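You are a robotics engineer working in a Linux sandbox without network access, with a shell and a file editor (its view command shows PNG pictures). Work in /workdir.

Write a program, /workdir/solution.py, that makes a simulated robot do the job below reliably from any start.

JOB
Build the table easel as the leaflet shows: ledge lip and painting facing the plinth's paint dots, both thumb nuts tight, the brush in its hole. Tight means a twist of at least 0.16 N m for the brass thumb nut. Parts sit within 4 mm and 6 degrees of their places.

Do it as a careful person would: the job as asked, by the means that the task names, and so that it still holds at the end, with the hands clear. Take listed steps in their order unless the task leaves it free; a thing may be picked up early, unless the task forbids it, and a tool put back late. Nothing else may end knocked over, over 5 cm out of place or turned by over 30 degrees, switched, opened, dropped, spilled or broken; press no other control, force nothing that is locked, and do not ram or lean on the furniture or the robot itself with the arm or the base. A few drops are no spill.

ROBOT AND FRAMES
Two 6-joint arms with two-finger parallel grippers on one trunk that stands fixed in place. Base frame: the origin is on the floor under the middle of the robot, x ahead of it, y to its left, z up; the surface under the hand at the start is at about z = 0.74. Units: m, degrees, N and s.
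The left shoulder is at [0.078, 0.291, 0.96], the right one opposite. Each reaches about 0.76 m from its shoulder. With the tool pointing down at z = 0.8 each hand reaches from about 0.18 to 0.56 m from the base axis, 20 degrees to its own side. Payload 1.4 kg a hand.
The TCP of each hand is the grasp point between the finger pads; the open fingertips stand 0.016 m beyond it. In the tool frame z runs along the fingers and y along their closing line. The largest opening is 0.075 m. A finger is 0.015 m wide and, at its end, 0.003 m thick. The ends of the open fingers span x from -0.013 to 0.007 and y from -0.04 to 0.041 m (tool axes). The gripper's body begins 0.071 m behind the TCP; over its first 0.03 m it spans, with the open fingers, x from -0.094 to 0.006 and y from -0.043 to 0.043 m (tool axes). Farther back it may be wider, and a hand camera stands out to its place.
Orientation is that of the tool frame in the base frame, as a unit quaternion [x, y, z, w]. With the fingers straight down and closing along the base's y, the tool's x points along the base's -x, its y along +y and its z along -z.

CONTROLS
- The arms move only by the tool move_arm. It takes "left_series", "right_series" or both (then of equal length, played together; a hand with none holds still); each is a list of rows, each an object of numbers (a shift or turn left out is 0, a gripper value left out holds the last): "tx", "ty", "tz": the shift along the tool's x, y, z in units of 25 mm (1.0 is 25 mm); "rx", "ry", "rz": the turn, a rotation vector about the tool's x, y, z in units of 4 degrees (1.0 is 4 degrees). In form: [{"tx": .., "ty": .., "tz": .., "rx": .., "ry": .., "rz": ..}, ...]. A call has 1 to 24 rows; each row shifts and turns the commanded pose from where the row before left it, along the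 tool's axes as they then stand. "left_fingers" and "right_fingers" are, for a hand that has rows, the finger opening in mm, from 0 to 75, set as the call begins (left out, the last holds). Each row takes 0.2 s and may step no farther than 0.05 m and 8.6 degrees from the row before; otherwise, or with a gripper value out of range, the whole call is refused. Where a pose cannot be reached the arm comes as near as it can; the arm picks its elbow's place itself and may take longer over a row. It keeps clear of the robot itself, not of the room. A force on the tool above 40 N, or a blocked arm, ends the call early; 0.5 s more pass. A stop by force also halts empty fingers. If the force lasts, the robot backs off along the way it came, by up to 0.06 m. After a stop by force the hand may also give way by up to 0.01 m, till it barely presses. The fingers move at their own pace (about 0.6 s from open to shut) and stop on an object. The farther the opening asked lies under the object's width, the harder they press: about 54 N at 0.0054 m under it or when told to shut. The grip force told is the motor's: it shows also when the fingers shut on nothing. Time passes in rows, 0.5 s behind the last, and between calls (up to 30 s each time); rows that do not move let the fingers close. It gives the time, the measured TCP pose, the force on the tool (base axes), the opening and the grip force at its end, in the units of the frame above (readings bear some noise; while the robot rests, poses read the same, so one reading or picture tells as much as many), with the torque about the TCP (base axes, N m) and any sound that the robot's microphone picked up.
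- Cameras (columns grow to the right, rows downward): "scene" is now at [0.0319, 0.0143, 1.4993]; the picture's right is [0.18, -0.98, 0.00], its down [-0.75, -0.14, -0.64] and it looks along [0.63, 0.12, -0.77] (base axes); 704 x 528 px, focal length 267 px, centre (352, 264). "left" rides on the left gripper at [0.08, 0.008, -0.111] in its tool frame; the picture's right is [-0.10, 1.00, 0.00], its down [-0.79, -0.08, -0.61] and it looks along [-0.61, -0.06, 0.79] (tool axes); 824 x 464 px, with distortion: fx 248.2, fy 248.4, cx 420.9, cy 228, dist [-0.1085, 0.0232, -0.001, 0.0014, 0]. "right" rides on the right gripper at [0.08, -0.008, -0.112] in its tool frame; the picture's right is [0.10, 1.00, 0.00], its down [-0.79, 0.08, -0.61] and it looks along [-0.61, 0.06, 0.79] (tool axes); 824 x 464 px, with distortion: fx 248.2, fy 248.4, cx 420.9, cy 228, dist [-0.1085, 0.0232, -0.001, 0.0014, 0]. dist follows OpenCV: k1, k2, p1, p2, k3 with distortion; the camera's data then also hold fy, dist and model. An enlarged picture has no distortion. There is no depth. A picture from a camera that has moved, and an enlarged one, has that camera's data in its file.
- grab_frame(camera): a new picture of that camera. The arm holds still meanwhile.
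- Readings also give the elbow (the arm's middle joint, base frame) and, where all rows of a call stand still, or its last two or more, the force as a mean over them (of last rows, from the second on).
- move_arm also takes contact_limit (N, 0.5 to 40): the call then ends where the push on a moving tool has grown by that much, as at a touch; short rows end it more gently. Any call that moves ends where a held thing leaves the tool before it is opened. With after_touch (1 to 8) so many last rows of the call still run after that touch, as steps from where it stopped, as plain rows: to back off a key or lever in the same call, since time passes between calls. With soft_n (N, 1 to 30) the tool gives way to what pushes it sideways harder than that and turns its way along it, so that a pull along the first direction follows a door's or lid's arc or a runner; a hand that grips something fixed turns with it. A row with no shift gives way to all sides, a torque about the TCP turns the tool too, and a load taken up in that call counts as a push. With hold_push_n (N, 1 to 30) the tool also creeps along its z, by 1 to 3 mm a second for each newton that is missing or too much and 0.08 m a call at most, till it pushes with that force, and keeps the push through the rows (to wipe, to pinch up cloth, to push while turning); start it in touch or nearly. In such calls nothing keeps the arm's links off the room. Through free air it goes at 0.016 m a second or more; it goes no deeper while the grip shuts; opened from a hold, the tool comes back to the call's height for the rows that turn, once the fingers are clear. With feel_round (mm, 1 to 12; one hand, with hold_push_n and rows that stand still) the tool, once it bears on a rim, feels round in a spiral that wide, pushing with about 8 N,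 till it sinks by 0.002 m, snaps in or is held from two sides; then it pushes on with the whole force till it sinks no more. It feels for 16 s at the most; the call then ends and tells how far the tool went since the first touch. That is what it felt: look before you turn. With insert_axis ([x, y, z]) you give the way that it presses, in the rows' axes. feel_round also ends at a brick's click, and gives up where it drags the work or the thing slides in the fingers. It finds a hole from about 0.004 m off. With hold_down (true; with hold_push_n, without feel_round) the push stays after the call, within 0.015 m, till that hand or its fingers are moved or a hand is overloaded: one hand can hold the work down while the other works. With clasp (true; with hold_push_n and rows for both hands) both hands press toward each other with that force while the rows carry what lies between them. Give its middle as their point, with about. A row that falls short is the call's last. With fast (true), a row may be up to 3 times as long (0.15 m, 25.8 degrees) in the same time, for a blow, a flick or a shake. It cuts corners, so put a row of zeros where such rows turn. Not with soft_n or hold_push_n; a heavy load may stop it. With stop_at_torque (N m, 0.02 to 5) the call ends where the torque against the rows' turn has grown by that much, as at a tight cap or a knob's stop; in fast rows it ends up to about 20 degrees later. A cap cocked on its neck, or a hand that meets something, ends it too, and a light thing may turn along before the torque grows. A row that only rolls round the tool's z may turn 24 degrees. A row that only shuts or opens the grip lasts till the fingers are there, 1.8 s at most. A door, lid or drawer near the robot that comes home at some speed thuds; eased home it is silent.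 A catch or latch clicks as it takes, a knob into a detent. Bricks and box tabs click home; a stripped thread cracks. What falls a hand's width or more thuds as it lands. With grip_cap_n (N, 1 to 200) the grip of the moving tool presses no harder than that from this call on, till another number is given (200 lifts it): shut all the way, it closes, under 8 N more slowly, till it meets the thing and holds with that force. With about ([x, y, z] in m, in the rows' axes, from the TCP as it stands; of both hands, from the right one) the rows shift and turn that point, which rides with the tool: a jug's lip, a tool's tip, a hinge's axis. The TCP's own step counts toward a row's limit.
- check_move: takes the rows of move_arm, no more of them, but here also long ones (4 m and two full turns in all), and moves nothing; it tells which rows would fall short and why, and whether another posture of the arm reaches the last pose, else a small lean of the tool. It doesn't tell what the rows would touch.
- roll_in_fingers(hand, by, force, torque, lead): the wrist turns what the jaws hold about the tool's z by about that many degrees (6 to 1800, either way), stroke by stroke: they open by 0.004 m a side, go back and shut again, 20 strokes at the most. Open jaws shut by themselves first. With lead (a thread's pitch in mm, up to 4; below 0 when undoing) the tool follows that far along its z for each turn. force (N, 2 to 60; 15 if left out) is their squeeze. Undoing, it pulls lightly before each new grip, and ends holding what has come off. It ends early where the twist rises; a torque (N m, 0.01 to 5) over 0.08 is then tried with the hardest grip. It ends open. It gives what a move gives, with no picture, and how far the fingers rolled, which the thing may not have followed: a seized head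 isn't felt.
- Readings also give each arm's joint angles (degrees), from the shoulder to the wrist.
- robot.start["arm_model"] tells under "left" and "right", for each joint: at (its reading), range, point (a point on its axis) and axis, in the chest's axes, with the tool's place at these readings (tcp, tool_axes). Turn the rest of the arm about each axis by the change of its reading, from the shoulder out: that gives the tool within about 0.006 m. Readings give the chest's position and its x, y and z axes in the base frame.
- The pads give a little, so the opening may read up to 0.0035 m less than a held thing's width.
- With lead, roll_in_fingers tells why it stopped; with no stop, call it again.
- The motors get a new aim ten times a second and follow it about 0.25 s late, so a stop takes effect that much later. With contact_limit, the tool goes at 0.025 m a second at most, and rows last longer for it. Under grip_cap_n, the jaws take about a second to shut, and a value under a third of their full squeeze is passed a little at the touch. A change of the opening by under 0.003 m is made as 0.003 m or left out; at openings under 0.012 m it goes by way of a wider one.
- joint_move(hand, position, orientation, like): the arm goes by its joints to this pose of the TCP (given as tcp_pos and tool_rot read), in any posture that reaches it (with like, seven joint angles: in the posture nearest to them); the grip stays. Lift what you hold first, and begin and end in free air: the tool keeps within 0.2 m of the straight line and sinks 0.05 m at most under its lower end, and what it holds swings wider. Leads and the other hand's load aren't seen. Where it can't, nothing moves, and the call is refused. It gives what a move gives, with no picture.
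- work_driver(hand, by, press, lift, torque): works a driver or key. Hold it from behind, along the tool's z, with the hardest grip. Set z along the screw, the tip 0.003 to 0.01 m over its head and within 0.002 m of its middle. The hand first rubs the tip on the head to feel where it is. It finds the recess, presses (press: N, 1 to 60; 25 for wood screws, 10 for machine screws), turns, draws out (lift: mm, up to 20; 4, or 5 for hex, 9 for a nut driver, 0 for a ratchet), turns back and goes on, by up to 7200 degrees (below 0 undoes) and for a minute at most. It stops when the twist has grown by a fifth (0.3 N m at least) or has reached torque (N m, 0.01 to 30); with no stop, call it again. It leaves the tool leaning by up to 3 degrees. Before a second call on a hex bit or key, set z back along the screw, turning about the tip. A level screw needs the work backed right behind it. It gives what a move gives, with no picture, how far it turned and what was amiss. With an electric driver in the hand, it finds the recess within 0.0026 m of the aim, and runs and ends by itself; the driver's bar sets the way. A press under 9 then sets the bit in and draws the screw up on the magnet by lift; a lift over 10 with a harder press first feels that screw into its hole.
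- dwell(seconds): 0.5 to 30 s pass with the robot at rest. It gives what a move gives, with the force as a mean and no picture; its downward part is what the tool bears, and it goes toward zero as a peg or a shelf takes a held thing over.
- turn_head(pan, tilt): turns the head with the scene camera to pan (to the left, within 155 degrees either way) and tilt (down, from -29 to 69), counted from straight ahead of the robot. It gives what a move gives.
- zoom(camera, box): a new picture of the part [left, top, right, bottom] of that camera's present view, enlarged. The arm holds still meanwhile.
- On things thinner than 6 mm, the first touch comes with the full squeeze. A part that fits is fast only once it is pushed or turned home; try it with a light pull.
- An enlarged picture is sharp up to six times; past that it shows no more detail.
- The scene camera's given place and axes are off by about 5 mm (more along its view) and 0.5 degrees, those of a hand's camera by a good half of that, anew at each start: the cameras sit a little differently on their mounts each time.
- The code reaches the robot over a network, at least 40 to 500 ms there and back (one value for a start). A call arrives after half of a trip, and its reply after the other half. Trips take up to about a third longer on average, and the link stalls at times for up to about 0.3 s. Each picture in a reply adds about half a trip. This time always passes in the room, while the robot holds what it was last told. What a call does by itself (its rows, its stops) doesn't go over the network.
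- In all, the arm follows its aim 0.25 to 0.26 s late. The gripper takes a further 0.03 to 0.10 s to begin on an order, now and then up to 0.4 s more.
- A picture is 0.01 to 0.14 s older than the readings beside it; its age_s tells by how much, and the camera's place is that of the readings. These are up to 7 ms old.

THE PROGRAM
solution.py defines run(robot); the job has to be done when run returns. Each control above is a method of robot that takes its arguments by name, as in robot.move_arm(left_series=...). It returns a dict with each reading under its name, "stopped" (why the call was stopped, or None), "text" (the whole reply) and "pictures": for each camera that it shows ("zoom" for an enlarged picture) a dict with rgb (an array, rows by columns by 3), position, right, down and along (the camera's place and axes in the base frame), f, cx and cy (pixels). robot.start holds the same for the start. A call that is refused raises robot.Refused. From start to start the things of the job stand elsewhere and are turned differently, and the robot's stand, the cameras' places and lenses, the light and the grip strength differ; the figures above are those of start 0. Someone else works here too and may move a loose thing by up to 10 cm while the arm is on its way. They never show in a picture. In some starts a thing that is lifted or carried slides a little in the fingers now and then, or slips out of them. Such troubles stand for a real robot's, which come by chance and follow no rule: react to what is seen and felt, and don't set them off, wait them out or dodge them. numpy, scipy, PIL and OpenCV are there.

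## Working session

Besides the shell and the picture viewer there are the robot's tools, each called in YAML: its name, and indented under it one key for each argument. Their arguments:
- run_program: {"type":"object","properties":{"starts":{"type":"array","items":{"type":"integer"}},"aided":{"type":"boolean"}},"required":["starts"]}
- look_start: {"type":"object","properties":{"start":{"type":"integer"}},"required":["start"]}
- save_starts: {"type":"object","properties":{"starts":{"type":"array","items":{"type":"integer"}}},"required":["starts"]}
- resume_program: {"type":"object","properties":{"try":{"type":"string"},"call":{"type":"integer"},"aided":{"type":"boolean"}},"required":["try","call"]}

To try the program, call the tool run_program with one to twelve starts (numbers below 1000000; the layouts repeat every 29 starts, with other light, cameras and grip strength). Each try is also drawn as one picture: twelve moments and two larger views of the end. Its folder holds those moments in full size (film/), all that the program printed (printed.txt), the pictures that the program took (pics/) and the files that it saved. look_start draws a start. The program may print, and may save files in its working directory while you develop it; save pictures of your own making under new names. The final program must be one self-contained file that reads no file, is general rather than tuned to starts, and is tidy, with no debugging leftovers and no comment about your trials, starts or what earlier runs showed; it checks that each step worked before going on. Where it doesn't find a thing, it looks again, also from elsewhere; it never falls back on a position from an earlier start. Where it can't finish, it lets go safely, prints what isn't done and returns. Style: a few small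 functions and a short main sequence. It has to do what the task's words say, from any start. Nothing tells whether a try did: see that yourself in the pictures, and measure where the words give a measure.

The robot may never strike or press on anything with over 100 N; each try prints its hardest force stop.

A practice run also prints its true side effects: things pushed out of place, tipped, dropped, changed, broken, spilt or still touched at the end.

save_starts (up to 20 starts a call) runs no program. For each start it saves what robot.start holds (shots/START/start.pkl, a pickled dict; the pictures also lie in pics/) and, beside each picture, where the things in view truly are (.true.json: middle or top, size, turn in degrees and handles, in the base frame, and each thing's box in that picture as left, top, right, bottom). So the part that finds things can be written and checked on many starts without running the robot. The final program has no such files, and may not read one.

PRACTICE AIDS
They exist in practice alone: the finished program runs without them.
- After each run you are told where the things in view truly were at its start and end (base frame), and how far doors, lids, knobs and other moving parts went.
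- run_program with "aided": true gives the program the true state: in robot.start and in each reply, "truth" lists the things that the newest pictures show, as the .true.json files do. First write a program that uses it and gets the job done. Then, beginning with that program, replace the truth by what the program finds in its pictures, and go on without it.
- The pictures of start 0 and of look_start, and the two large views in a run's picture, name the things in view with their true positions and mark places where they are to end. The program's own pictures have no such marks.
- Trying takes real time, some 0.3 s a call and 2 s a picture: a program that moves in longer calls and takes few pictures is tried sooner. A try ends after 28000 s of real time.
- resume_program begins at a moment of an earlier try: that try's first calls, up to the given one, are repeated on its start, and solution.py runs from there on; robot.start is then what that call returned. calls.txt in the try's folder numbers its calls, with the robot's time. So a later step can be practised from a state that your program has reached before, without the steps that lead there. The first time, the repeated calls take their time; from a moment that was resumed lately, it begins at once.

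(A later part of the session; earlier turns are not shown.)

run_program:
  starts: [232,234,239,240,242,243,245,246,249,250,255,258]
  aided: false

```text
start 232: the program ran to its end; ended at 1558 s after 824 calls; force stops 0; side effects: none; picture: runs/048_start232/film.png
truly, at the start (base frame, m): easel upright middle [0.368, -0.175, 0.764], turned -134.0 degrees; square spacer middle [0.298, 0.166, 0.752], turned 79.0 degrees; easel upright middle [0.428, -0.177, 0.764], turned -134.0 degrees; square spacer middle [0.48, -0.169, 0.76], turned -75.0 degrees; easel ledge middle [0.352, 0.435, 0.766], turned -90.0 degrees; painted canvas middle [0.579, 0.435, 0.798], turned -90.0 degrees; grooved clamp bar middle [0.433, 0.435, 0.764], turned -90.0 degrees; top rail middle [0.503, 0.435, 0.761], turned -90.0 degrees; chubby brush middle [0.566, -0.239, 0.815], turned -92.0 degrees; brass thumb nut middle [0.337, 0.046, 0.747], turned -134.0 degrees; brass thumb nut middle [0.602, -0.174, 0.755], turned -7.0 degrees; easel plinth middle [0.475, 0.145, 0.753], turned -90.0 degrees; ledge board middle [0.448, 0.435, 0.751], turned -90.0 degrees; upright board middle [0.448, -0.175, 0.755], turned -92.0 degrees
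truly, at the end (base frame, m): easel upright middle [0.377, 0.06, 0.849], turned -1.0 degrees; easel upright middle [0.375, 0.23, 0.849], turned -1.0 degrees; easel ledge middle [0.365, 0.145, 0.8], turned -90.0 degrees; painted canvas middle [0.376, 0.145, 0.848], turned -89.0 degrees; grooved clamp bar middle [0.376, 0.145, 0.901], turned 90.0 degrees; top rail middle [0.375, 0.145, 0.931], turned 91.0 degrees; chubby brush middle [0.307, 0.059, 0.813], turned -16.0 degrees; brass thumb nut middle [0.375, 0.23, 0.943], turned -116.0 degrees; brass thumb nut middle [0.377, 0.06, 0.943], turned -60.0 degrees; ledge board middle [0.439, 0.446, 0.751], turned -96.0 degrees; upright board middle [0.448, -0.175, 0.755], turned -92.0 degrees
The easel is built.

start 234: the program ran to its end; ended at 1478 s after 734 calls; force stops 0; side effects: none; picture: runs/048_start234/film.png
truly, at the start (base frame, m): easel upright middle [0.332, -0.239, 0.764], turned -111.0 degrees; square spacer middle [0.256, -0.261, 0.76], turned 0.0 degrees; easel upright middle [0.392, -0.234, 0.764], turned -111.0 degrees; square spacer middle [0.435, -0.259, 0.76], turned -177.0 degrees; easel ledge middle [0.306, 0.421, 0.766], turned -93.0 degrees; painted canvas middle [0.533, 0.41, 0.798], turned -93.0 degrees; grooved clamp bar middle [0.387, 0.417, 0.764], turned -93.0 degrees; top rail middle [0.457, 0.414, 0.761], turned -93.0 degrees; chubby brush middle [0.537, -0.278, 0.815], turned -85.0 degrees; brass thumb nut middle [0.764, -0.216, 0.747], turned -43.0 degrees; brass thumb nut middle [0.529, -0.198, 0.755], turned -85.0 degrees; easel plinth middle [0.425, 0.095, 0.753], turned -90.0 degrees; upright board middle [0.412, -0.229, 0.755], turned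 -85.0 degrees; ledge board middle [0.402, 0.417, 0.751], turned -93.0 degrees
truly, at the end (base frame, m): easel upright middle [0.376, 0.181, 0.849], turned 88.0 degrees; square spacer middle [0.376, 0.181, 0.778], turned 89.0 degrees; easel upright middle [0.374, 0.01, 0.849], turned 88.0 degrees; easel ledge middle [0.364, 0.096, 0.8], turned -91.0 degrees; painted canvas middle [0.375, 0.096, 0.848], turned -91.0 degrees; grooved clamp bar middle [0.375, 0.096, 0.901], turned 90.0 degrees; top rail middle [0.374, 0.095, 0.931], turned 89.0 degrees; chubby brush middle [0.304, 0.011, 0.813], turned -70.0 degrees; brass thumb nut middle [0.376, 0.181, 0.943], turned -125.0 degrees; brass thumb nut middle [0.374, 0.01, 0.943], turned 167.0 degrees; ledge board middle [0.402, 0.417, 0.751], turned -93.0 degrees; upright board middle [0.412, -0.229, 0.755], turned -85.0 degrees
The easel is built.

start 239: the program ran to its end; ended at 1732 s after 852 calls; force stops 0; side effects: none; picture: runs/048_start239/film.png
truly, at the start (base frame, m): easel upright middle [0.425, -0.208, 0.764], turned -105.0 degrees; square spacer middle [0.339, -0.014, 0.752], turned 54.0 degrees; easel upright middle [0.485, -0.208, 0.764], turned -105.0 degrees; square spacer middle [0.55, -0.19, 0.76], turned 132.0 degrees; easel ledge middle [0.4, 0.444, 0.766], turned -102.0 degrees; painted canvas middle [0.634, 0.378, 0.798], turned -92.0 degrees; grooved clamp bar middle [0.488, 0.383, 0.764], turned -92.0 degrees; top rail middle [0.558, 0.38, 0.761], turned -92.0 degrees; chubby brush middle [0.625, -0.265, 0.815], turned -90.0 degrees; brass thumb nut middle [0.506, -0.066, 0.749], turned 67.0 degrees; brass thumb nut middle [0.674, -0.283, 0.749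], turned -78.0 degrees; ledge board middle [0.503, 0.382, 0.751], turned -92.0 degrees; upright board middle [0.505, -0.205, 0.755], turned -90.0 degrees
truly, at the end (base frame, m): easel upright middle [0.373, 0.006, 0.849], turned 87.0 degrees; square spacer middle [0.376, 0.176, 0.778], turned 90.0 degrees; easel upright middle [0.376, 0.176, 0.849], turned 88.0 degrees; square spacer middle [0.372, 0.006, 0.778], turned 89.0 degrees; easel ledge middle [0.364, 0.092, 0.8], turned -91.0 degrees; painted canvas middle [0.374, 0.092, 0.848], turned -91.0 degrees; grooved clamp bar middle [0.375, 0.091, 0.901], turned 89.0 degrees; top rail middle [0.375, 0.092, 0.931], turned 89.0 degrees; chubby brush middle [0.303, 0.008, 0.813], turned -48.0 degrees; brass thumb nut middle [0.377, 0.176, 0.944], turned -64.0 degrees; brass thumb nut middle [0.373, 0.006, 0.943], turned 139.0 degrees; ledge board middle [0.504, 0.405, 0.751], turned -102.0 degrees
The easel is built.

start 240: the program ran to its end; ended at 1681 s after 918 calls; force stops 0; side effects: none; picture: runs/048_start240/film.png
truly, at the start (base frame, m): easel upright middle [0.375, -0.308, 0.764], turned -95.0 degrees; square spacer middle [0.747, -0.324, 0.752], turned 150.0 degrees; easel upright middle [0.435, -0.308, 0.764], turned -95.0 degrees; square spacer middle [0.505, -0.325, 0.76], turned -90.0 degrees; easel ledge middle [0.355, 0.312, 0.766], turned -102.0 degrees; painted canvas middle [0.577, 0.264, 0.798], turned -102.0 degrees; grooved clamp bar middle [0.446, 0.322, 0.764], turned 70.0 degrees; top rail middle [0.503, 0.28, 0.761], turned -102.0 degrees; chubby brush middle [0.575, -0.365, 0.815], turned -90.0 degrees; brass thumb nut middle [0.547,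 -0.169, 0.752], turned 171.0 degrees; brass thumb nut middle [0.667, -0.345, 0.747], turned 128.0 degrees; ledge board middle [0.449, 0.292, 0.751], turned -102.0 degrees; upright board middle [0.455, -0.305, 0.755], turned -90.0 degrees
truly, at the end (base frame, m): easel upright middle [0.379, 0.082, 0.849], turned -3.0 degrees; easel upright middle [0.375, -0.088, 0.849], turned -2.0 degrees; easel ledge middle [0.366, -0.003, 0.8], turned -91.0 degrees; painted canvas middle [0.377, -0.002, 0.848], turned -91.0 degrees; grooved clamp bar middle [0.377, -0.003, 0.901], turned -91.0 degrees; top rail middle [0.377, -0.003, 0.931], turned -91.0 degrees; chubby brush middle [0.306, -0.086, 0.813], turned 24.0 degrees; brass thumb nut middle [0.375, -0.088, 0.943], turned 21.0 degrees; brass thumb nut middle [0.379, 0.082, 0.943], turned 8.0 degrees; upright board middle [0.454, -0.305, 0.755], turned -90.0 degrees
The easel is built.

start 242: the program ran to its end; ended at 1738 s after 758 calls; force stops 0; side effects: none; picture: runs/048_start242/film.png
truly, at the start (base frame, m): easel upright middle [0.316, -0.267, 0.764], turned -86.0 degrees; square spacer middle [0.248, -0.007, 0.752], turned -177.0 degrees; easel upright middle [0.376, -0.266, 0.764], turned -86.0 degrees; square spacer middle [0.419, -0.231, 0.76], turned 112.0 degrees; easel ledge middle [0.312, 0.367, 0.766], turned 95.0 degrees; painted canvas middle [0.525, 0.348, 0.798], turned -87.0 degrees; grooved clamp bar middle [0.379, 0.341, 0.764], turned -87.0 degrees; top rail middle [0.449, 0.344, 0.761], turned -87.0 degrees; chubby brush middle [0.516, -0.321, 0.815], turned -89.0 degrees; brass thumb nut middle [0.541, -0.085, 0.747], turned 38.0 degrees; brass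 thumb nut middle [0.598, -0.272, 0.747], turned 132.0 degrees; easel plinth middle [0.425, 0.045, 0.753], turned -90.0 degrees; ledge board middle [0.394, 0.342, 0.751], turned -87.0 degrees; upright board middle [0.395, -0.263, 0.755], turned -89.0 degrees; easel leaflet middle [0.727, 0.076, 0.873], turned -89.0 degrees
truly, at the end (base frame, m): easel upright middle [0.38, 0.13, 0.849], turned -2.0 degrees; easel upright middle [0.38, -0.039, 0.849], turned -1.0 degrees; easel ledge middle [0.369, 0.046, 0.8], turned -90.0 degrees; painted canvas middle [0.38, 0.046, 0.848], turned -90.0 degrees; grooved clamp bar middle [0.38, 0.045, 0.901], turned -90.0 degrees; top rail middle [0.379, 0.046, 0.931], turned 90.0 degrees; chubby brush middle [0.31, -0.04, 0.813], turned 43.0 degrees; brass thumb nut middle [0.38, 0.13, 0.943], turned -69.0 degrees; brass thumb nut middle [0.38, -0.039, 0.943], turned 140.0 degrees; upright board middle [0.395, -0.263, 0.755], turned -89.0 degrees; ledge board middle [0.394, 0.341, 0.751], turned -87.0 degrees
The easel is built.

start 243: the program ran to its end; ended at 1355 s after 758 calls; force stops 0; side effects: none; picture: runs/048_start243/film.png
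truly, at the start (base frame, m): easel upright middle [0.275, -0.108, 0.764], turned -89.0 degrees; square spacer middle [0.367, 0.046, 0.752], turned -20.0 degrees; easel upright middle [0.335, -0.108, 0.764], turned -89.0 degrees; square spacer middle [0.405, -0.125, 0.76], turned -90.0 degrees; easel ledge middle [0.259, 0.495, 0.766], turned -90.0 degrees; painted canvas middle [0.486, 0.495, 0.798], turned -90.0 degrees; grooved clamp bar middle [0.33, 0.534, 0.764], turned 86.0 degrees; top rail middle [0.41, 0.495, 0.761], turned -90.0 degrees; chubby brush middle [0.475, -0.165, 0.815], turned -90.0 degrees; brass thumb nut middle [0.63, -0.062, 0.747], turned -105.0 degrees; brass thumb nut middle [0.557, -0.13, 0.747], turned -151.0 degrees; easel plinth middle [0.375, 0.195, 0.753], turned -90.0 degrees; ledge board middle [0.355, 0.495, 0.751], turned -90.0 degrees; easel leaflet middle [0.644, 0.253, 0.873], turned -89.0 degrees; upright board middle [0.355, -0.105, 0.755], turned -90.0 degrees
truly, at the end (base frame, m): easel upright middle [0.4, 0.28, 0.849], turned -1.0 degrees; square spacer middle [0.4, 0.28, 0.778], turned -180.0 degrees; easel upright middle [0.4, 0.11, 0.849], turned -2.0 degrees; easel ledge middle [0.389, 0.195, 0.8], turned -90.0 degrees; painted canvas middle [0.4, 0.195, 0.848], turned -90.0 degrees; grooved clamp bar middle [0.4, 0.196, 0.901], turned -90.0 degrees; top rail middle [0.4, 0.194, 0.931], turned -90.0 degrees; chubby brush middle [0.33, 0.11, 0.813], turned -104.0 degrees; brass thumb nut middle [0.4, 0.11, 0.943], turned 73.0 degrees; brass thumb nut middle [0.4, 0.28, 0.943], turned 108.0 degrees; ledge board middle [0.355, 0.495, 0.751], turned -90.0 degrees
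The easel is built.

start 245: the program ran to its end; ended at 1524 s after 790 calls; force stops 0; side effects: none; picture: runs/048_start245/film.png
truly, at the start (base frame, m): easel upright middle [0.425, -0.258, 0.764], turned -128.0 degrees; square spacer middle [0.547, -0.116, 0.758], turned -101.0 degrees; easel upright middle [0.485, -0.258, 0.764], turned -128.0 degrees; square spacer middle [0.537, -0.292, 0.76], turned -161.0 degrees; easel ledge middle [0.399, 0.353, 0.766], turned -95.0 degrees; painted canvas middle [0.625, 0.335, 0.798], turned -95.0 degrees; grooved clamp bar middle [0.482, 0.331, 0.764], turned 76.0 degrees; top rail middle [0.549, 0.341, 0.761], turned -95.0 degrees; chubby brush middle [0.625, -0.315, 0.815], turned -90.0 degrees; brass thumb nut middle [0.662, -0.144, 0.755], turned -52.0 degrees; brass thumb nut middle [0.642, -0.225, 0.755], turned 158.0 degrees; easel plinth middle [0.525, 0.045, 0.753], turned -90.0 degrees; ledge board middle [0.494, 0.346, 0.751], turned -95.0 degrees; upright board middle [0.505, -0.255, 0.755], turned -90.0 degrees
truly, at the end (base frame, m): easel upright middle [0.385, -0.042, 0.849], turned -2.0 degrees; easel upright middle [0.384, 0.128, 0.849], turned 0.0 degrees; easel ledge middle [0.373, 0.044, 0.8], turned -90.0 degrees; painted canvas middle [0.384, 0.044, 0.848], turned -90.0 degrees; grooved clamp bar middle [0.384, 0.044, 0.901], turned -90.0 degrees; top rail middle [0.384, 0.043, 0.931], turned 91.0 degrees; chubby brush middle [0.315, -0.041, 0.813], turned -15.0 degrees; brass thumb nut middle [0.384, 0.128, 0.943], turned 139.0 degrees; brass thumb nut middle [0.385, -0.042, 0.943], turned -50.0 degrees; upright board middle [0.504, -0.255, 0.755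], turned -90.0 degrees
The easel is built.

start 246: the program ran to its end; ended at 1443 s after 825 calls; force stops 0; side effects: none; picture: runs/048_start246/film.png
truly, at the start (base frame, m): easel upright middle [0.325, -0.258, 0.764], turned -149.0 degrees; square spacer middle [0.269, -0.046, 0.752], turned 49.0 degrees; easel upright middle [0.385, -0.258, 0.764], turned -149.0 degrees; square spacer middle [0.429, -0.306, 0.76], turned -80.0 degrees; easel ledge middle [0.322, 0.369, 0.766], turned 77.0 degrees; painted canvas middle [0.536, 0.345, 0.798], turned -90.0 degrees; grooved clamp bar middle [0.414, 0.315, 0.764], turned -90.0 degrees; top rail middle [0.46, 0.345, 0.761], turned -90.0 degrees; chubby brush middle [0.525, -0.315, 0.815], turned -90.0 degrees; brass thumb nut middle [0.281, 0.01, 0.747], turned 70.0 degrees; brass thumb nut middle [0.563, -0.285, 0.755], turned 127.0 degrees; upright board middle [0.405, -0.255, 0.755], turned -90.0 degrees; ledge board middle [0.405, 0.345, 0.751], turned -90.0 degrees; easel plinth middle [0.425, 0.045, 0.753], turned -90.0 degrees
truly, at the end (base frame, m): easel upright middle [0.377, 0.129, 0.849], turned -2.0 degrees; square spacer middle [0.377, 0.129, 0.778], turned -89.0 degrees; easel upright middle [0.378, -0.041, 0.849], turned 89.0 degrees; square spacer middle [0.378, -0.041, 0.778], turned 0.0 degrees; easel ledge middle [0.367, 0.044, 0.8], turned -90.0 degrees; painted canvas middle [0.378, 0.045, 0.848], turned -89.0 degrees; grooved clamp bar middle [0.378, 0.044, 0.901], turned 90.0 degrees; top rail middle [0.378, 0.044, 0.931], turned -89.0 degrees; chubby brush middle [0.308, -0.041, 0.813], turned 94.0 degrees; brass thumb nut middle [0.377,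 0.129, 0.943], turned -65.0 degrees; brass thumb nut middle [0.378, -0.041, 0.943], turned -10.0 degrees; upright board middle [0.405, -0.255, 0.755], turned -90.0 degrees; ledge board middle [0.405, 0.345, 0.751], turned -90.0 degrees
The easel is built.

start 249: the program ran to its end; ended at 1429 s after 781 calls; force stops 0; side effects: none; picture: runs/048_start249/film.png
truly, at the start (base frame, m): easel upright middle [0.275, -0.308, 0.764], turned -52.0 degrees; square spacer middle [0.494, -0.124, 0.752], turned 53.0 degrees; easel upright middle [0.335, -0.308, 0.764], turned -52.0 degrees; square spacer middle [0.39, -0.277, 0.76], turned 98.0 degrees; easel ledge middle [0.253, 0.33, 0.766], turned -101.0 degrees; painted canvas middle [0.476, 0.287, 0.798], turned -101.0 degrees; grooved clamp bar middle [0.333, 0.315, 0.764], turned -101.0 degrees; top rail middle [0.401, 0.302, 0.761], turned -101.0 degrees; chubby brush middle [0.475, -0.365, 0.815], turned -90.0 degrees; brass thumb nut middle [0.231, -0.299, 0.755], turned -178.0 degrees; brass thumb nut middle [0.574, -0.314, 0.747], turned -37.0 degrees; ledge board middle [0.347, 0.312, 0.751], turned -101.0 degrees; upright board middle [0.355, -0.305, 0.755], turned -90.0 degrees; easel plinth middle [0.375, -0.005, 0.753], turned -90.0 degrees
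truly, at the end (base frame, m): easel upright middle [0.4, -0.09, 0.849], turned -1.0 degrees; square spacer middle [0.4, 0.081, 0.778], turned 0.0 degrees; easel upright middle [0.4, 0.081, 0.849], turned -2.0 degrees; easel ledge middle [0.389, -0.004, 0.8], turned -90.0 degrees; painted canvas middle [0.4, -0.004, 0.848], turned -90.0 degrees; grooved clamp bar middle [0.4, -0.004, 0.901], turned 90.0 degrees; top rail middle [0.4, -0.005, 0.931], turned 90.0 degrees; chubby brush middle [0.329, -0.09, 0.813], turned -48.0 degrees; brass thumb nut middle [0.4, 0.081, 0.943], turned 132.0 degrees; brass thumb nut middle [0.4, -0.09, 0.943], turned -144.0 degrees; upright board middle [0.355, -0.305, 0.755], turned -90.0 degrees; ledge board middle [0.347, 0.312, 0.751], turned -101.0 degrees
The easel is built.

start 250: the program ran to its end; ended at 1522 s after 802 calls; force stops 0; side effects: none; picture: runs/048_start250/film.png
truly, at the start (base frame, m): easel upright middle [0.275, -0.208, 0.764], turned -93.0 degrees; square spacer middle [0.348, -0.063, 0.756], turned -112.0 degrees; easel upright middle [0.335, -0.214, 0.764], turned -93.0 degrees; square spacer middle [0.387, -0.213, 0.76], turned 9.0 degrees; easel ledge middle [0.258, 0.384, 0.766], turned 98.0 degrees; painted canvas middle [0.486, 0.395, 0.798], turned -90.0 degrees; grooved clamp bar middle [0.34, 0.395, 0.764], turned -90.0 degrees; top rail middle [0.41, 0.395, 0.761], turned -90.0 degrees; chubby brush middle [0.469, -0.284, 0.815], turned -95.0 degrees; brass thumb nut middle [0.218, -0.022, 0.747], turned 80.0 degrees; brass thumb nut middle [0.572, -0.214, 0.747], turned 56.0 degrees; easel plinth middle [0.375, 0.095, 0.753], turned -90.0 degrees;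 ledge board middle [0.355, 0.395, 0.751], turned -90.0 degrees; upright board middle [0.355, -0.213, 0.755], turned -95.0 degrees; easel leaflet middle [0.694, 0.101, 0.873], turned -94.0 degrees
truly, at the end (base frame, m): easel upright middle [0.4, 0.01, 0.849], turned -1.0 degrees; square spacer middle [0.4, 0.18, 0.778], turned -180.0 degrees; easel upright middle [0.4, 0.18, 0.849], turned -2.0 degrees; square spacer middle [0.4, 0.01, 0.778], turned 90.0 degrees; easel ledge middle [0.389, 0.095, 0.8], turned -90.0 degrees; painted canvas middle [0.4, 0.094, 0.848], turned -90.0 degrees; grooved clamp bar middle [0.4, 0.095, 0.901], turned 90.0 degrees; top rail middle [0.399, 0.095, 0.931], turned 90.0 degrees; chubby brush middle [0.33, 0.01, 0.813], turned -96.0 degrees; brass thumb nut middle [0.4, 0.179, 0.943], turned -48.0 degrees; brass thumb nut middle [0.4, 0.01, 0.943], turned -83.0 degrees; ledge board middle [0.355, 0.395, 0.751], turned -90.0 degrees; upright board middle [0.355, -0.213, 0.755], turned -95.0 degrees
The easel is built.

start 255: the program ran to its end; ended at 1547 s after 783 calls; force stops 0; side effects: none; picture: runs/048_start255/film.png
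truly, at the start (base frame, m): easel upright middle [0.375, -0.208, 0.764], turned -91.0 degrees; square spacer middle [0.514, -0.277, 0.76], turned -124.0 degrees; easel upright middle [0.435, -0.208, 0.764], turned -91.0 degrees; square spacer middle [0.482, -0.163, 0.76], turned -126.0 degrees; easel ledge middle [0.35, 0.401, 0.766], turned -96.0 degrees; painted canvas middle [0.576, 0.377, 0.798], turned -96.0 degrees; grooved clamp bar middle [0.431, 0.393, 0.764], turned -96.0 degrees; top rail middle [0.501, 0.385, 0.761], turned -96.0 degrees; chubby brush middle [0.575, -0.265, 0.815], turned -90.0 degrees; brass thumb nut middle [0.763, -0.311, 0.747], turned 177.0 degrees; brass thumb nut middle [0.663, -0.221, 0.747], turned -64.0 degrees; easel plinth middle [0.475, 0.095, 0.753], turned -90.0 degrees; upright board middle [0.455, -0.205, 0.755], turned -90.0 degrees; ledge board middle [0.446, 0.391, 0.751], turned -96.0 degrees
truly, at the end (base frame, m): easel upright middle [0.371, 0.012, 0.849], turned -2.0 degrees; easel upright middle [0.372, 0.182, 0.849], turned -2.0 degrees; easel ledge middle [0.361, 0.097, 0.8], turned -91.0 degrees; painted canvas middle [0.372, 0.098, 0.848], turned -91.0 degrees; grooved clamp bar middle [0.371, 0.097, 0.901], turned 90.0 degrees; top rail middle [0.371, 0.098, 0.931], turned 90.0 degrees; chubby brush middle [0.301, 0.012, 0.813], turned 12.0 degrees; brass thumb nut middle [0.372, 0.182, 0.943], turned 75.0 degrees; brass thumb nut middle [0.371, 0.012, 0.943], turned 138.0 degrees; ledge board middle [0.446, 0.391, 0.751], turned -96.0 degrees; upright board middle [0.455, -0.205, 0.755], turned -90.0 degrees
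The easel is built.

start 258: the program ran to its end; ended at 1543 s after 831 calls; force stops 0; side effects: none; picture: runs/048_start258/film.png
truly, at the start (base frame, m): easel upright middle [0.425, -0.258, 0.764], turned -88.0 degrees; square spacer middle [0.406, -0.039, 0.752], turned 179.0 degrees; easel upright middle [0.485, -0.258, 0.764], turned -88.0 degrees; square spacer middle [0.537, -0.297, 0.76], turned 150.0 degrees; easel ledge middle [0.409, 0.345, 0.766], turned -90.0 degrees; painted canvas middle [0.636, 0.345, 0.798], turned -90.0 degrees; grooved clamp bar middle [0.49, 0.345, 0.764], turned -90.0 degrees; top rail middle [0.56, 0.345, 0.761], turned -90.0 degrees; chubby brush middle [0.625, -0.315, 0.815], turned -90.0 degrees; brass thumb nut middle [0.586, -0.398, 0.754], turned -176.0 degrees; brass thumb nut middle [0.72, -0.304, 0.747], turned -136.0 degrees; ledge board middle [0.505, 0.345, 0.751], turned -90.0 degrees; upright board middle [0.505, -0.255, 0.755], turned -90.0 degrees
truly, at the end (base frame, m): easel upright middle [0.382, 0.129, 0.849], turned -2.0 degrees; square spacer middle [0.383, 0.129, 0.778], turned -90.0 degrees; easel upright middle [0.382, -0.041, 0.849], turned 89.0 degrees; square spacer middle [0.382, -0.041, 0.778], turned 179.0 degrees; easel ledge middle [0.371, 0.044, 0.8], turned -90.0 degrees; painted canvas middle [0.383, 0.044, 0.848], turned -90.0 degrees; grooved clamp bar middle [0.382, 0.044, 0.901], turned 90.0 degrees; top rail middle [0.382, 0.044, 0.931], turned 90.0 degrees; chubby brush middle [0.312, -0.041, 0.813], turned 36.0 degrees; brass thumb nut middle [0.382, -0.041, 0.943], turned -172.0 degrees; brass thumb nut middle [0.382, 0.129, 0.943],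 turned 89.0 degrees; upright board middle [0.505, -0.255, 0.755], turned -90.0 degrees
The easel is built.
```

```bash
cd /workdir; ls runs/048_start232 runs/048_start232/film; ls runs/048_start232/pics | wc -l; head -c 1500 runs/048_start232/calls.txt; echo; tail -60 runs/048_start232/calls.txt | cut -c1-260; cat dev/m.py
```

```text
runs/048_start232:
calls.txt
film
film.png
pics
printed.txt
solution.py

runs/048_start232/film:
00_0s.png
01_51s.png
02_89s.png
03_152s.png
04_255s.png
05_399s.png
06_552s.png
07_727s.png
08_901s.png
09_1110s.png
10_1303s.png
11_1558s.png
548
1 3.5 s move_arm
2 6.6 s move_arm
3 6.8 s zoom
4 7.3 s zoom
5 7.6 s zoom
6 7.9 s zoom
7 9.2 s zoom
8 9.9 s zoom
9 10.3 s grab_frame
10 11.2 s zoom
11 12.5 s zoom
12 15.1 s zoom
13 17.5 s zoom
14 20.0 s zoom
15 22.3 s zoom
16 24.8 s zoom
17 27.5 s zoom
18 30.5 s zoom
19 33.7 s zoom
20 37.5 s zoom
21 39.7 s zoom
22 43.1 s zoom
23 44.2 s move_arm
24 48.0 s move_arm
25 51.2 s move_arm
26 54.9 s dwell
27 55.1 s grab_frame
28 58.2 s move_arm
29 61.9 s dwell
30 62.1 s grab_frame
31 66.8 s move_arm
32 68.0 s dwell
33 68.1 s grab_frame
34 73.0 s move_arm
35 74.2 s dwell
36 74.4 s grab_frame
37 78.1 s move_arm
38 79.3 s dwell
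39 79.5 s grab_frame
40 83.8 s move_arm
41 85.0 s dwell
42 85.2 s grab_frame
43 87.9 s move_arm
44 89.1 s dwell
45 89.3 s grab_frame
46 91.8 s move_arm
47 93.0 s dwell
48 93.1 s grab_frame
49 97.1 s move_arm
50 97.2 s zoom
51 97.6 s zoom
52 98.7 s move_arm
53 104.2 s move_arm
54 107.9 s dwell
55 108.1 s grab_frame
56 110.7 s move_arm
57 114.4 s dwell
58 114.5 s grab_frame
59 118.5 s move_arm
60 119.7 s dwell
61 119.9 s grab_frame
62 123.9 s move_arm
63 125.1 s dwell
64 125.2 s grab_frame
65 128.0 s move_arm
66 129.2 s dwell
67 129.3 s grab_frame
68 134.7 s move_arm
69 135.9 s dwell
70 136.1 s grab_frame
71 139.4 s move_arm
72 140.6 s dwell
73 140.7 s grab_frame
74 144.1 s move_arm
75 145.2 s dwell
76 145.4 s grab_frame
77 150.3 s move_arm
78 150.5 s zoom
79 150.9 s zoom
80 152.2 s zoom
81 154.3 s zoom
82 154.7 s zoom
83 155.0 s zoom
84 155.3 s zoom
85 157.6 s zoom
765 1450.9 s move_arm
766 1458.0 s move_arm
767 1459.1 s move_arm
768 1460.1 s move_arm
769 1463.5 s move_arm
770 1466.5 s move_arm
771 1467.6 s move_arm
772 1468.9 s move_arm
773 1470.2 s move_arm
774 1471.5 s move_arm
775 1472.8 s move_arm
776 1474.1 s move_arm
777 1475.3 s move_arm
778 1476.6 s move_arm
779 1477.7 s move_arm
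780 1478.8 s move_arm
781 1481.3 s move_arm
782 1481.5 s zoom
783 1481.8 s zoom
784 1486.0 s move_arm
785 1487.3 s move_arm
786 1492.8 s move_arm
787 1493.0 s zoom
788 1495.1 s move_arm
789 1495.2 s zoom
790 1497.1 s move_arm
791 1499.2 s move_arm
792 1501.3 s move_arm
793 1503.4 s move_arm
794 1505.5 s move_arm
795 1507.5 s move_arm
796 1508.6 s move_arm
797 1510.9 s move_arm
798 1511.1 s zoom
799 1511.5 s zoom
800 1517.2 s move_arm
801 1520.6 s move_arm
802 1520.7 s zoom
803 1527.6 s move_arm
804 1527.8 s zoom
805 1528.1 s zoom
806 1529.8 s move_arm
807 1531.9 s move_arm
808 1534.1 s move_arm
809 1536.2 s move_arm
810 1538.3 s move_arm
811 1538.5 s zoom
812 1538.8 s zoom
813 1541.2 s move_arm
814 1541.4 s zoom
815 1541.7 s zoom
816 1544.1 s move_arm
817 1545.2 s move_arm
818 1546.3 s move_arm
819 1548.8 s move_arm
820 1549.0 s zoom
821 1549.3 s zoom
822 1549.6 s zoom
823 1553.6 s move_arm
824 1558.2 s move_arm
# usage: m.py run cols scale items...   item: N (overlay), fN (film frame), pNAME
from util import *
run=glob.glob('/workdir/runs/'+sys.argv[1]+'*')[0] if '_' not in sys.argv[1] else '/workdir/runs/'+sys.argv[1];ims=[]
for a in sys.argv[4:]:
    f=sorted(glob.glob(run+'/film/*'))[int(a[1:])] if a[0]=='f' else glob.glob(run+'/pics/'+a[1:]+'*.png')[0] if a[0]=='p' else run+'/v%03d.jpg'%int(a) if a.isdigit() else run+'/'+a
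    ims.append(Image.open(f).convert('RGB'))
mont(ims,int(sys.argv[2]),scale=float(sys.argv[3]))
```

View /workdir/runs/048_start239/film.png

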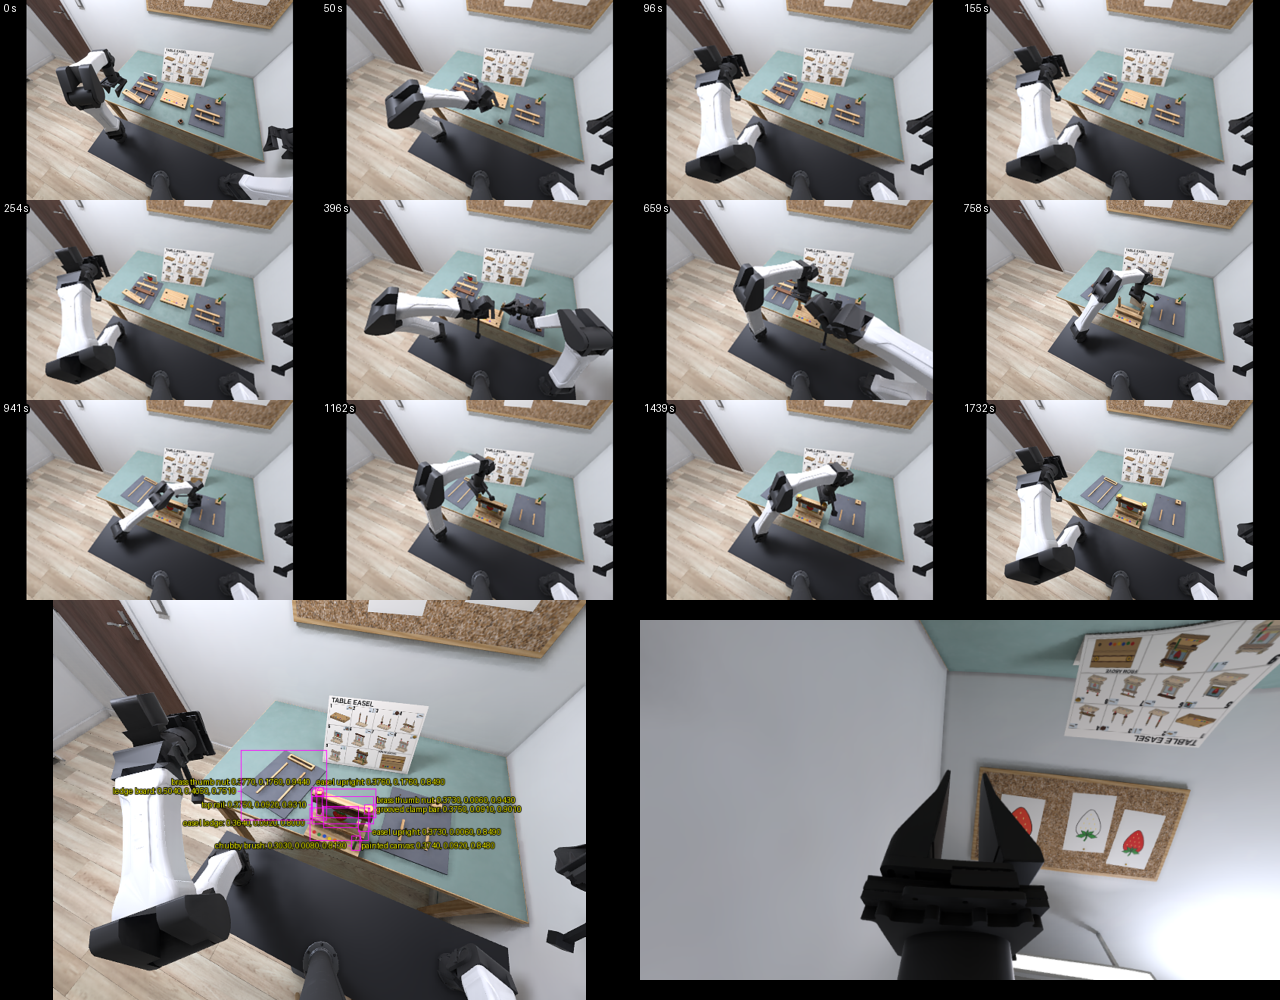

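```bash
cd /workdir; head -c 900 shots/0/pics/*scene.true.json; echo; ls runs/048_start239/pics | tail -40 | tr '\n' ' '; echo; awk '{print $1,$2,$4}' runs/048_start239/calls.txt | sed -n '520,852p' | awk '{printf "%s:%s%s ", $1, int($2), substr($3,1,1)}'; echo; grep -h -i "stroke\|torque" runs/047_start203/log.txt | tail -50 | cut -c1-170
```

```text
{"time_s": 0.0, "things": [{"name": "easel upright", "centre": [0.368, -0.175, 0.764], "size": [0.016, 0.016, 0.206], "yaw": -134.0, "tilt": 90, "foot_top_z": [0.756, 0.772], "box": [398, 339, 472, 359]}, {"name": "square spacer", "centre": [0.298, 0.166, 0.752], "size": [0.03, 0.03, 0.024], "yaw": 79.0, "tilt": 0, "foot_top_z": [0.74, 0.764], "box": [305, 346, 320, 362]}, {"name": "easel upright", "centre": [0.428, -0.177, 0.764], "size": [0.016, 0.016, 0.206], "yaw": -134.0, "tilt": 90, "foot_top_z": [0.756, 0.772], "box": [400, 321, 471, 340]}, {"name": "square spacer", "centre": [0.48, -0.169, 0.76], "size": [0.03, 0.03, 0.024], "yaw": -75.0, "tilt": 0, "foot_top_z": [0.748, 0.772], "box": [425, 310, 439, 322]}, {"name": "easel ledge", "centre": [0.352, 0.435, 0.766], "size": [0.216, 0.054, 0.02], "yaw": -90.0, "tilt": 0, "foot_top_z": [0.756, 0.776], "box": [191, 305, 264, 335]}, {"
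877_zoom.json 877_zoom.png 879_zoom.json 879_zoom.png 884_zoom.json 884_zoom.png 885_zoom.json 885_zoom.png 889_zoom.json 889_zoom.png 891_zoom.json 891_zoom.png 892_zoom.json 892_zoom.png 893_zoom.json 893_zoom.png 898_zoom.json 898_zoom.png 899_zoom.json 899_zoom.png 900_zoom.json 900_zoom.png 902_zoom.json 902_zoom.png 903_zoom.json 903_zoom.png 904_zoom.json 904_zoom.png 906_zoom.json 906_zoom.png 907_zoom.json 907_zoom.png 908_zoom.json 908_zoom.png 913_zoom.json 913_zoom.png 914_zoom.json 914_zoom.png 915_zoom.json 915_zoom.png 
520:951m 521:951z 522:952z 523:958m 524:958z 525:964m 526:964z 527:964z 528:966m 529:968m 530:969z 531:969z 532:972m 533:974m 534:976m 535:976z 536:977z 537:979m 538:979z 539:980z 540:981m 541:983m 542:985m 543:986z 544:986z 545:986z 546:987z 547:992m 548:994m 549:999m 550:999z 551:1002m 552:1004m 553:1005m 554:1011m 555:1012m 556:1013m 557:1017m 558:1020m 559:1022m 560:1029m 561:1030m 562:1031m 563:1034m 564:1038m 565:1039m 566:1046m 567:1047m 568:1048m 569:1054m 570:1056m 571:1058m 572:1060m 573:1066m 574:1067m 575:1068m 576:1074m 577:1076m 578:1083m 579:1084m 580:1085m 581:1090m 582:1092m 583:1098m 584:1099m 585:1100m 586:1103m 587:1107m 588:1108m 589:1115m 590:1116m 591:1117m 592:1121m 593:1124m 594:1125m 595:1131m 596:1133m 597:1134m 598:1137m 599:1140m 600:1142m 601:1148m 602:1150m 603:1151m 604:1154m 605:1157m 606:1159m 607:1162m 608:1163m 609:1169m 610:1170m 611:1172m 612:1177m 613:1178m 614:1185m 615:1186m 616:1187m 617:1193m 618:1195m 619:1197m 620:1198m 621:1204m 622:1205m 623:1206m 624:1210m 625:1213m 626:1215m 627:1222m 628:1223m 629:1224m 630:1229m 631:1231m 632:1239m 633:1241m 634:1242m 635:1245m 636:1248m 637:1250m 638:1251m 639:1253m 640:1254m 641:1255m 642:1257m 643:1258m 644:1260m 645:1261m 646:1262m 647:1265m 648:1265z 649:1265z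 650:1270m 651:1271m 652:1275m 653:1275z 654:1277m 655:1277z 656:1279m 657:1282m 658:1283m 659:1285m 660:1286z 661:1293m 662:1296m 663:1296z 664:1300m 665:1301m 666:1303m 667:1305m 668:1307m 669:1312m 670:1312z 671:1314m 672:1314z 673:1316m 674:1318m 675:1320m 676:1321z 677:1321z 678:1327m 679:1327z 680:1333m 681:1333z 682:1334z 683:1335m 684:1338m 685:1340m 686:1340z 687:1340z 688:1343m 689:1343z 690:1344z 691:1345m 692:1346m 693:1349m 694:1349z 695:1350z 696:1350z 697:1354m 698:1355m 699:1360m 700:1360z 701:1362m 702:1364m 703:1366m 704:1369m 705:1370m 706:1376m 707:1377m 708:1379m 709:1384m 710:1386m 711:1388m 712:1393m 713:1394m 714:1396m 715:1401m 716:1403m 717:1405m 718:1411m 719:1413m 720:1414m 721:1419m 722:1421m 723:1423m 724:1425m 725:1431m 726:1432m 727:1433m 728:1439m 729:1440m 730:1447m 731:1448m 732:1449m 733:1455m 734:1457m 735:1458m 736:1464m 737:1466m 738:1467m 739:1472m 740:1474m 741:1476m 742:1481m 743:1482m 744:1484m 745:1489m 746:1491m 747:1492m 748:1499m 749:1500m 750:1501m 751:1506m 752:1509m 753:1510m 754:1517m 755:1518m 756:1519m 757:1524m 758:1527m 759:1528m 760:1535m 761:1536m 762:1537m 763:1542m 764:1545m 765:1546m 766:1552m 767:1553m 768:1554m 769:1560m 770:1562m 771:1564m 772:1569m 773:1570m 774:1571m 775:1577m 776:1579m 777:1580m 778:1586m 779:1587m 780:1588m 781:1594m 782:1596m 783:1597m 784:1604m 785:1605m 786:1606m 787:1611m 788:1613m 789:1615m 790:1621m 791:1622m 792:1623m 793:1629m 794:1631m 795:1632m 796:1636m 797:1638m 798:1639m 799:1640m 800:1642m 801:1643m 802:1644m 803:1646m 804:1647m 805:1648m 806:1650m 807:1652m 808:1653z 809:1653z 810:1659m 811:1660m 812:1665m 813:1665z 814:1667m 815:1668z 816:1670m 817:1672m 818:1673m 819:1675m 820:1676z 821:1676z 822:1684m 823:1689m 824:1690z 825:1695m 826:1696z 827:1696z 828:1696z 829:1698m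 830:1701m 831:1703m 832:1705m 833:1705z 834:1706z 835:1706z 836:1709m 837:1709z 838:1709z 839:1710z 840:1713m 841:1713z 842:1714z 843:1714z 844:1717m 845:1718m 846:1719m 847:1722m 848:1722z 849:1722z 850:1723z 851:1727m 852:1731m 
[512 784s] STROKES left 13 [75.0 -90.0]
[520 806s]   stroke False [-0.4 1.3 0.2] [1.0 3.3 -0.8] 0.08
[525 820s]   stroke False [0.5 0.4 0.7] [0.6 4.6 -0.0] 0.11
[531 835s]   stroke False [-0.1 -0.3 1.6] [2.6 4.9 1.2] 0.06
[537 851s]   stroke False [-0.3 -0.4 1.1] [1.8 4.8 0.5] 0.07
[543 866s]   stroke False [1.3 0.3 1.4] [1.7 4.0 0.8] 0.02
[548 881s]   stroke False [-0.2 -0.3 2.0] [2.4 4.7 1.6] 0.06
[555 899s]   stroke False [0.7 -0.3 -0.1] [1.3 4.9 -0.8] 0.06
[561 915s]   stroke False [0.9 -0.0 1.8] [2.0 4.4 1.5] 0.07
[567 931s]   stroke False [1.1 -0.5 2.3] [1.5 4.8 1.7] 0.07
[575 950s]   stroke False [0.7 0.5 0.5] [0.2 3.7 -0.1] 0.09
[580 965s]   stroke False [-0.2 0.2 -0.1] [2.6 4.4 -0.6] 0.03
[585 980s]   stroke False [-0.9 -0.5 1.1] [2.5 5.4 0.6] 0.07
[590 995s]   stroke False [0.6 -1.3 1.7] [1.4 4.9 1.3] 0.07
[596 1012s]   stroke False [0.4 -0.6 1.9] [2.3 4.5 1.3] 0.11
[603 1025s]    REPLY move_arm stopped in row 3 (left hand): the torque grew by the amount asked; the commanded pose is n {} []
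[611 1034s]   stroke True [0.3 -0.0 -0.3] [-0.1 0.4 -0.0] 0.21 0.24 0.18 0.21 0.26 0.33 0.31 0.39 0.49
[648 1084s] STROKES left 13 [45.0 -120.0]
[655 1104s]   stroke False [1.0 0.9 -0.9] [4.9 3.0 -2.0] 0.09
[662 1120s]   stroke False [0.7 0.9 2.1] [5.5 4.3 1.5] 0.03
[669 1137s]   stroke False [1.4 0.7 1.8] [4.8 4.1 1.3] 0.06
[676 1154s]   stroke False [1.7 -0.1 -1.7] [4.6 3.8 -1.9] 0.05
[683 1171s]   stroke False [0.5 -0.4 1.8] [4.2 4.3 1.0] 0.05
[689 1186s]   stroke False [1.0 0.6 1.5] [3.6 3.4 1.0] 0.05
[696 1203s]   stroke False [1.9 -0.2 1.1] [2.3 3.9 0.4] 0.05
[702 1218s]   stroke False [-0.3 -0.3 1.1] [4.4 3.6 0.7] 0.04
[708 1234s]   stroke False [1.1 -1.1 1.9] [3.9 3.2 1.3] 0.08
[715 1252s]   stroke False [0.7 -0.8 -0.3] [3.6 3.9 -1.3] 0.05
[721 1269s]   stroke False [-0.0 -0.0 2.1] [3.5 4.8 1.7] 0.04
[728 1286s]   stroke False [0.1 -0.4 -2.5] [4.6 4.9 -2.9] 0.07
[735 1302s]   stroke False [0.3 -0.5 1.0] [3.3 4.1 0.4] 0.05
[742 1320s]   stroke False [0.4 -1.8 1.6] [3.6 4.8 1.0] 0.14
[749 1332s]    REPLY move_arm stopped in row 3 (left hand): the torque grew by the amount asked; the commanded pose is n {} []
[758 1342s]   stroke True [1.3 -0.1 1.7] [-0.6 1.1 1.6] 0.21 0.23 0.25 0.24 0.14 0.30 0.33 0.34 0.43 0.38
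```

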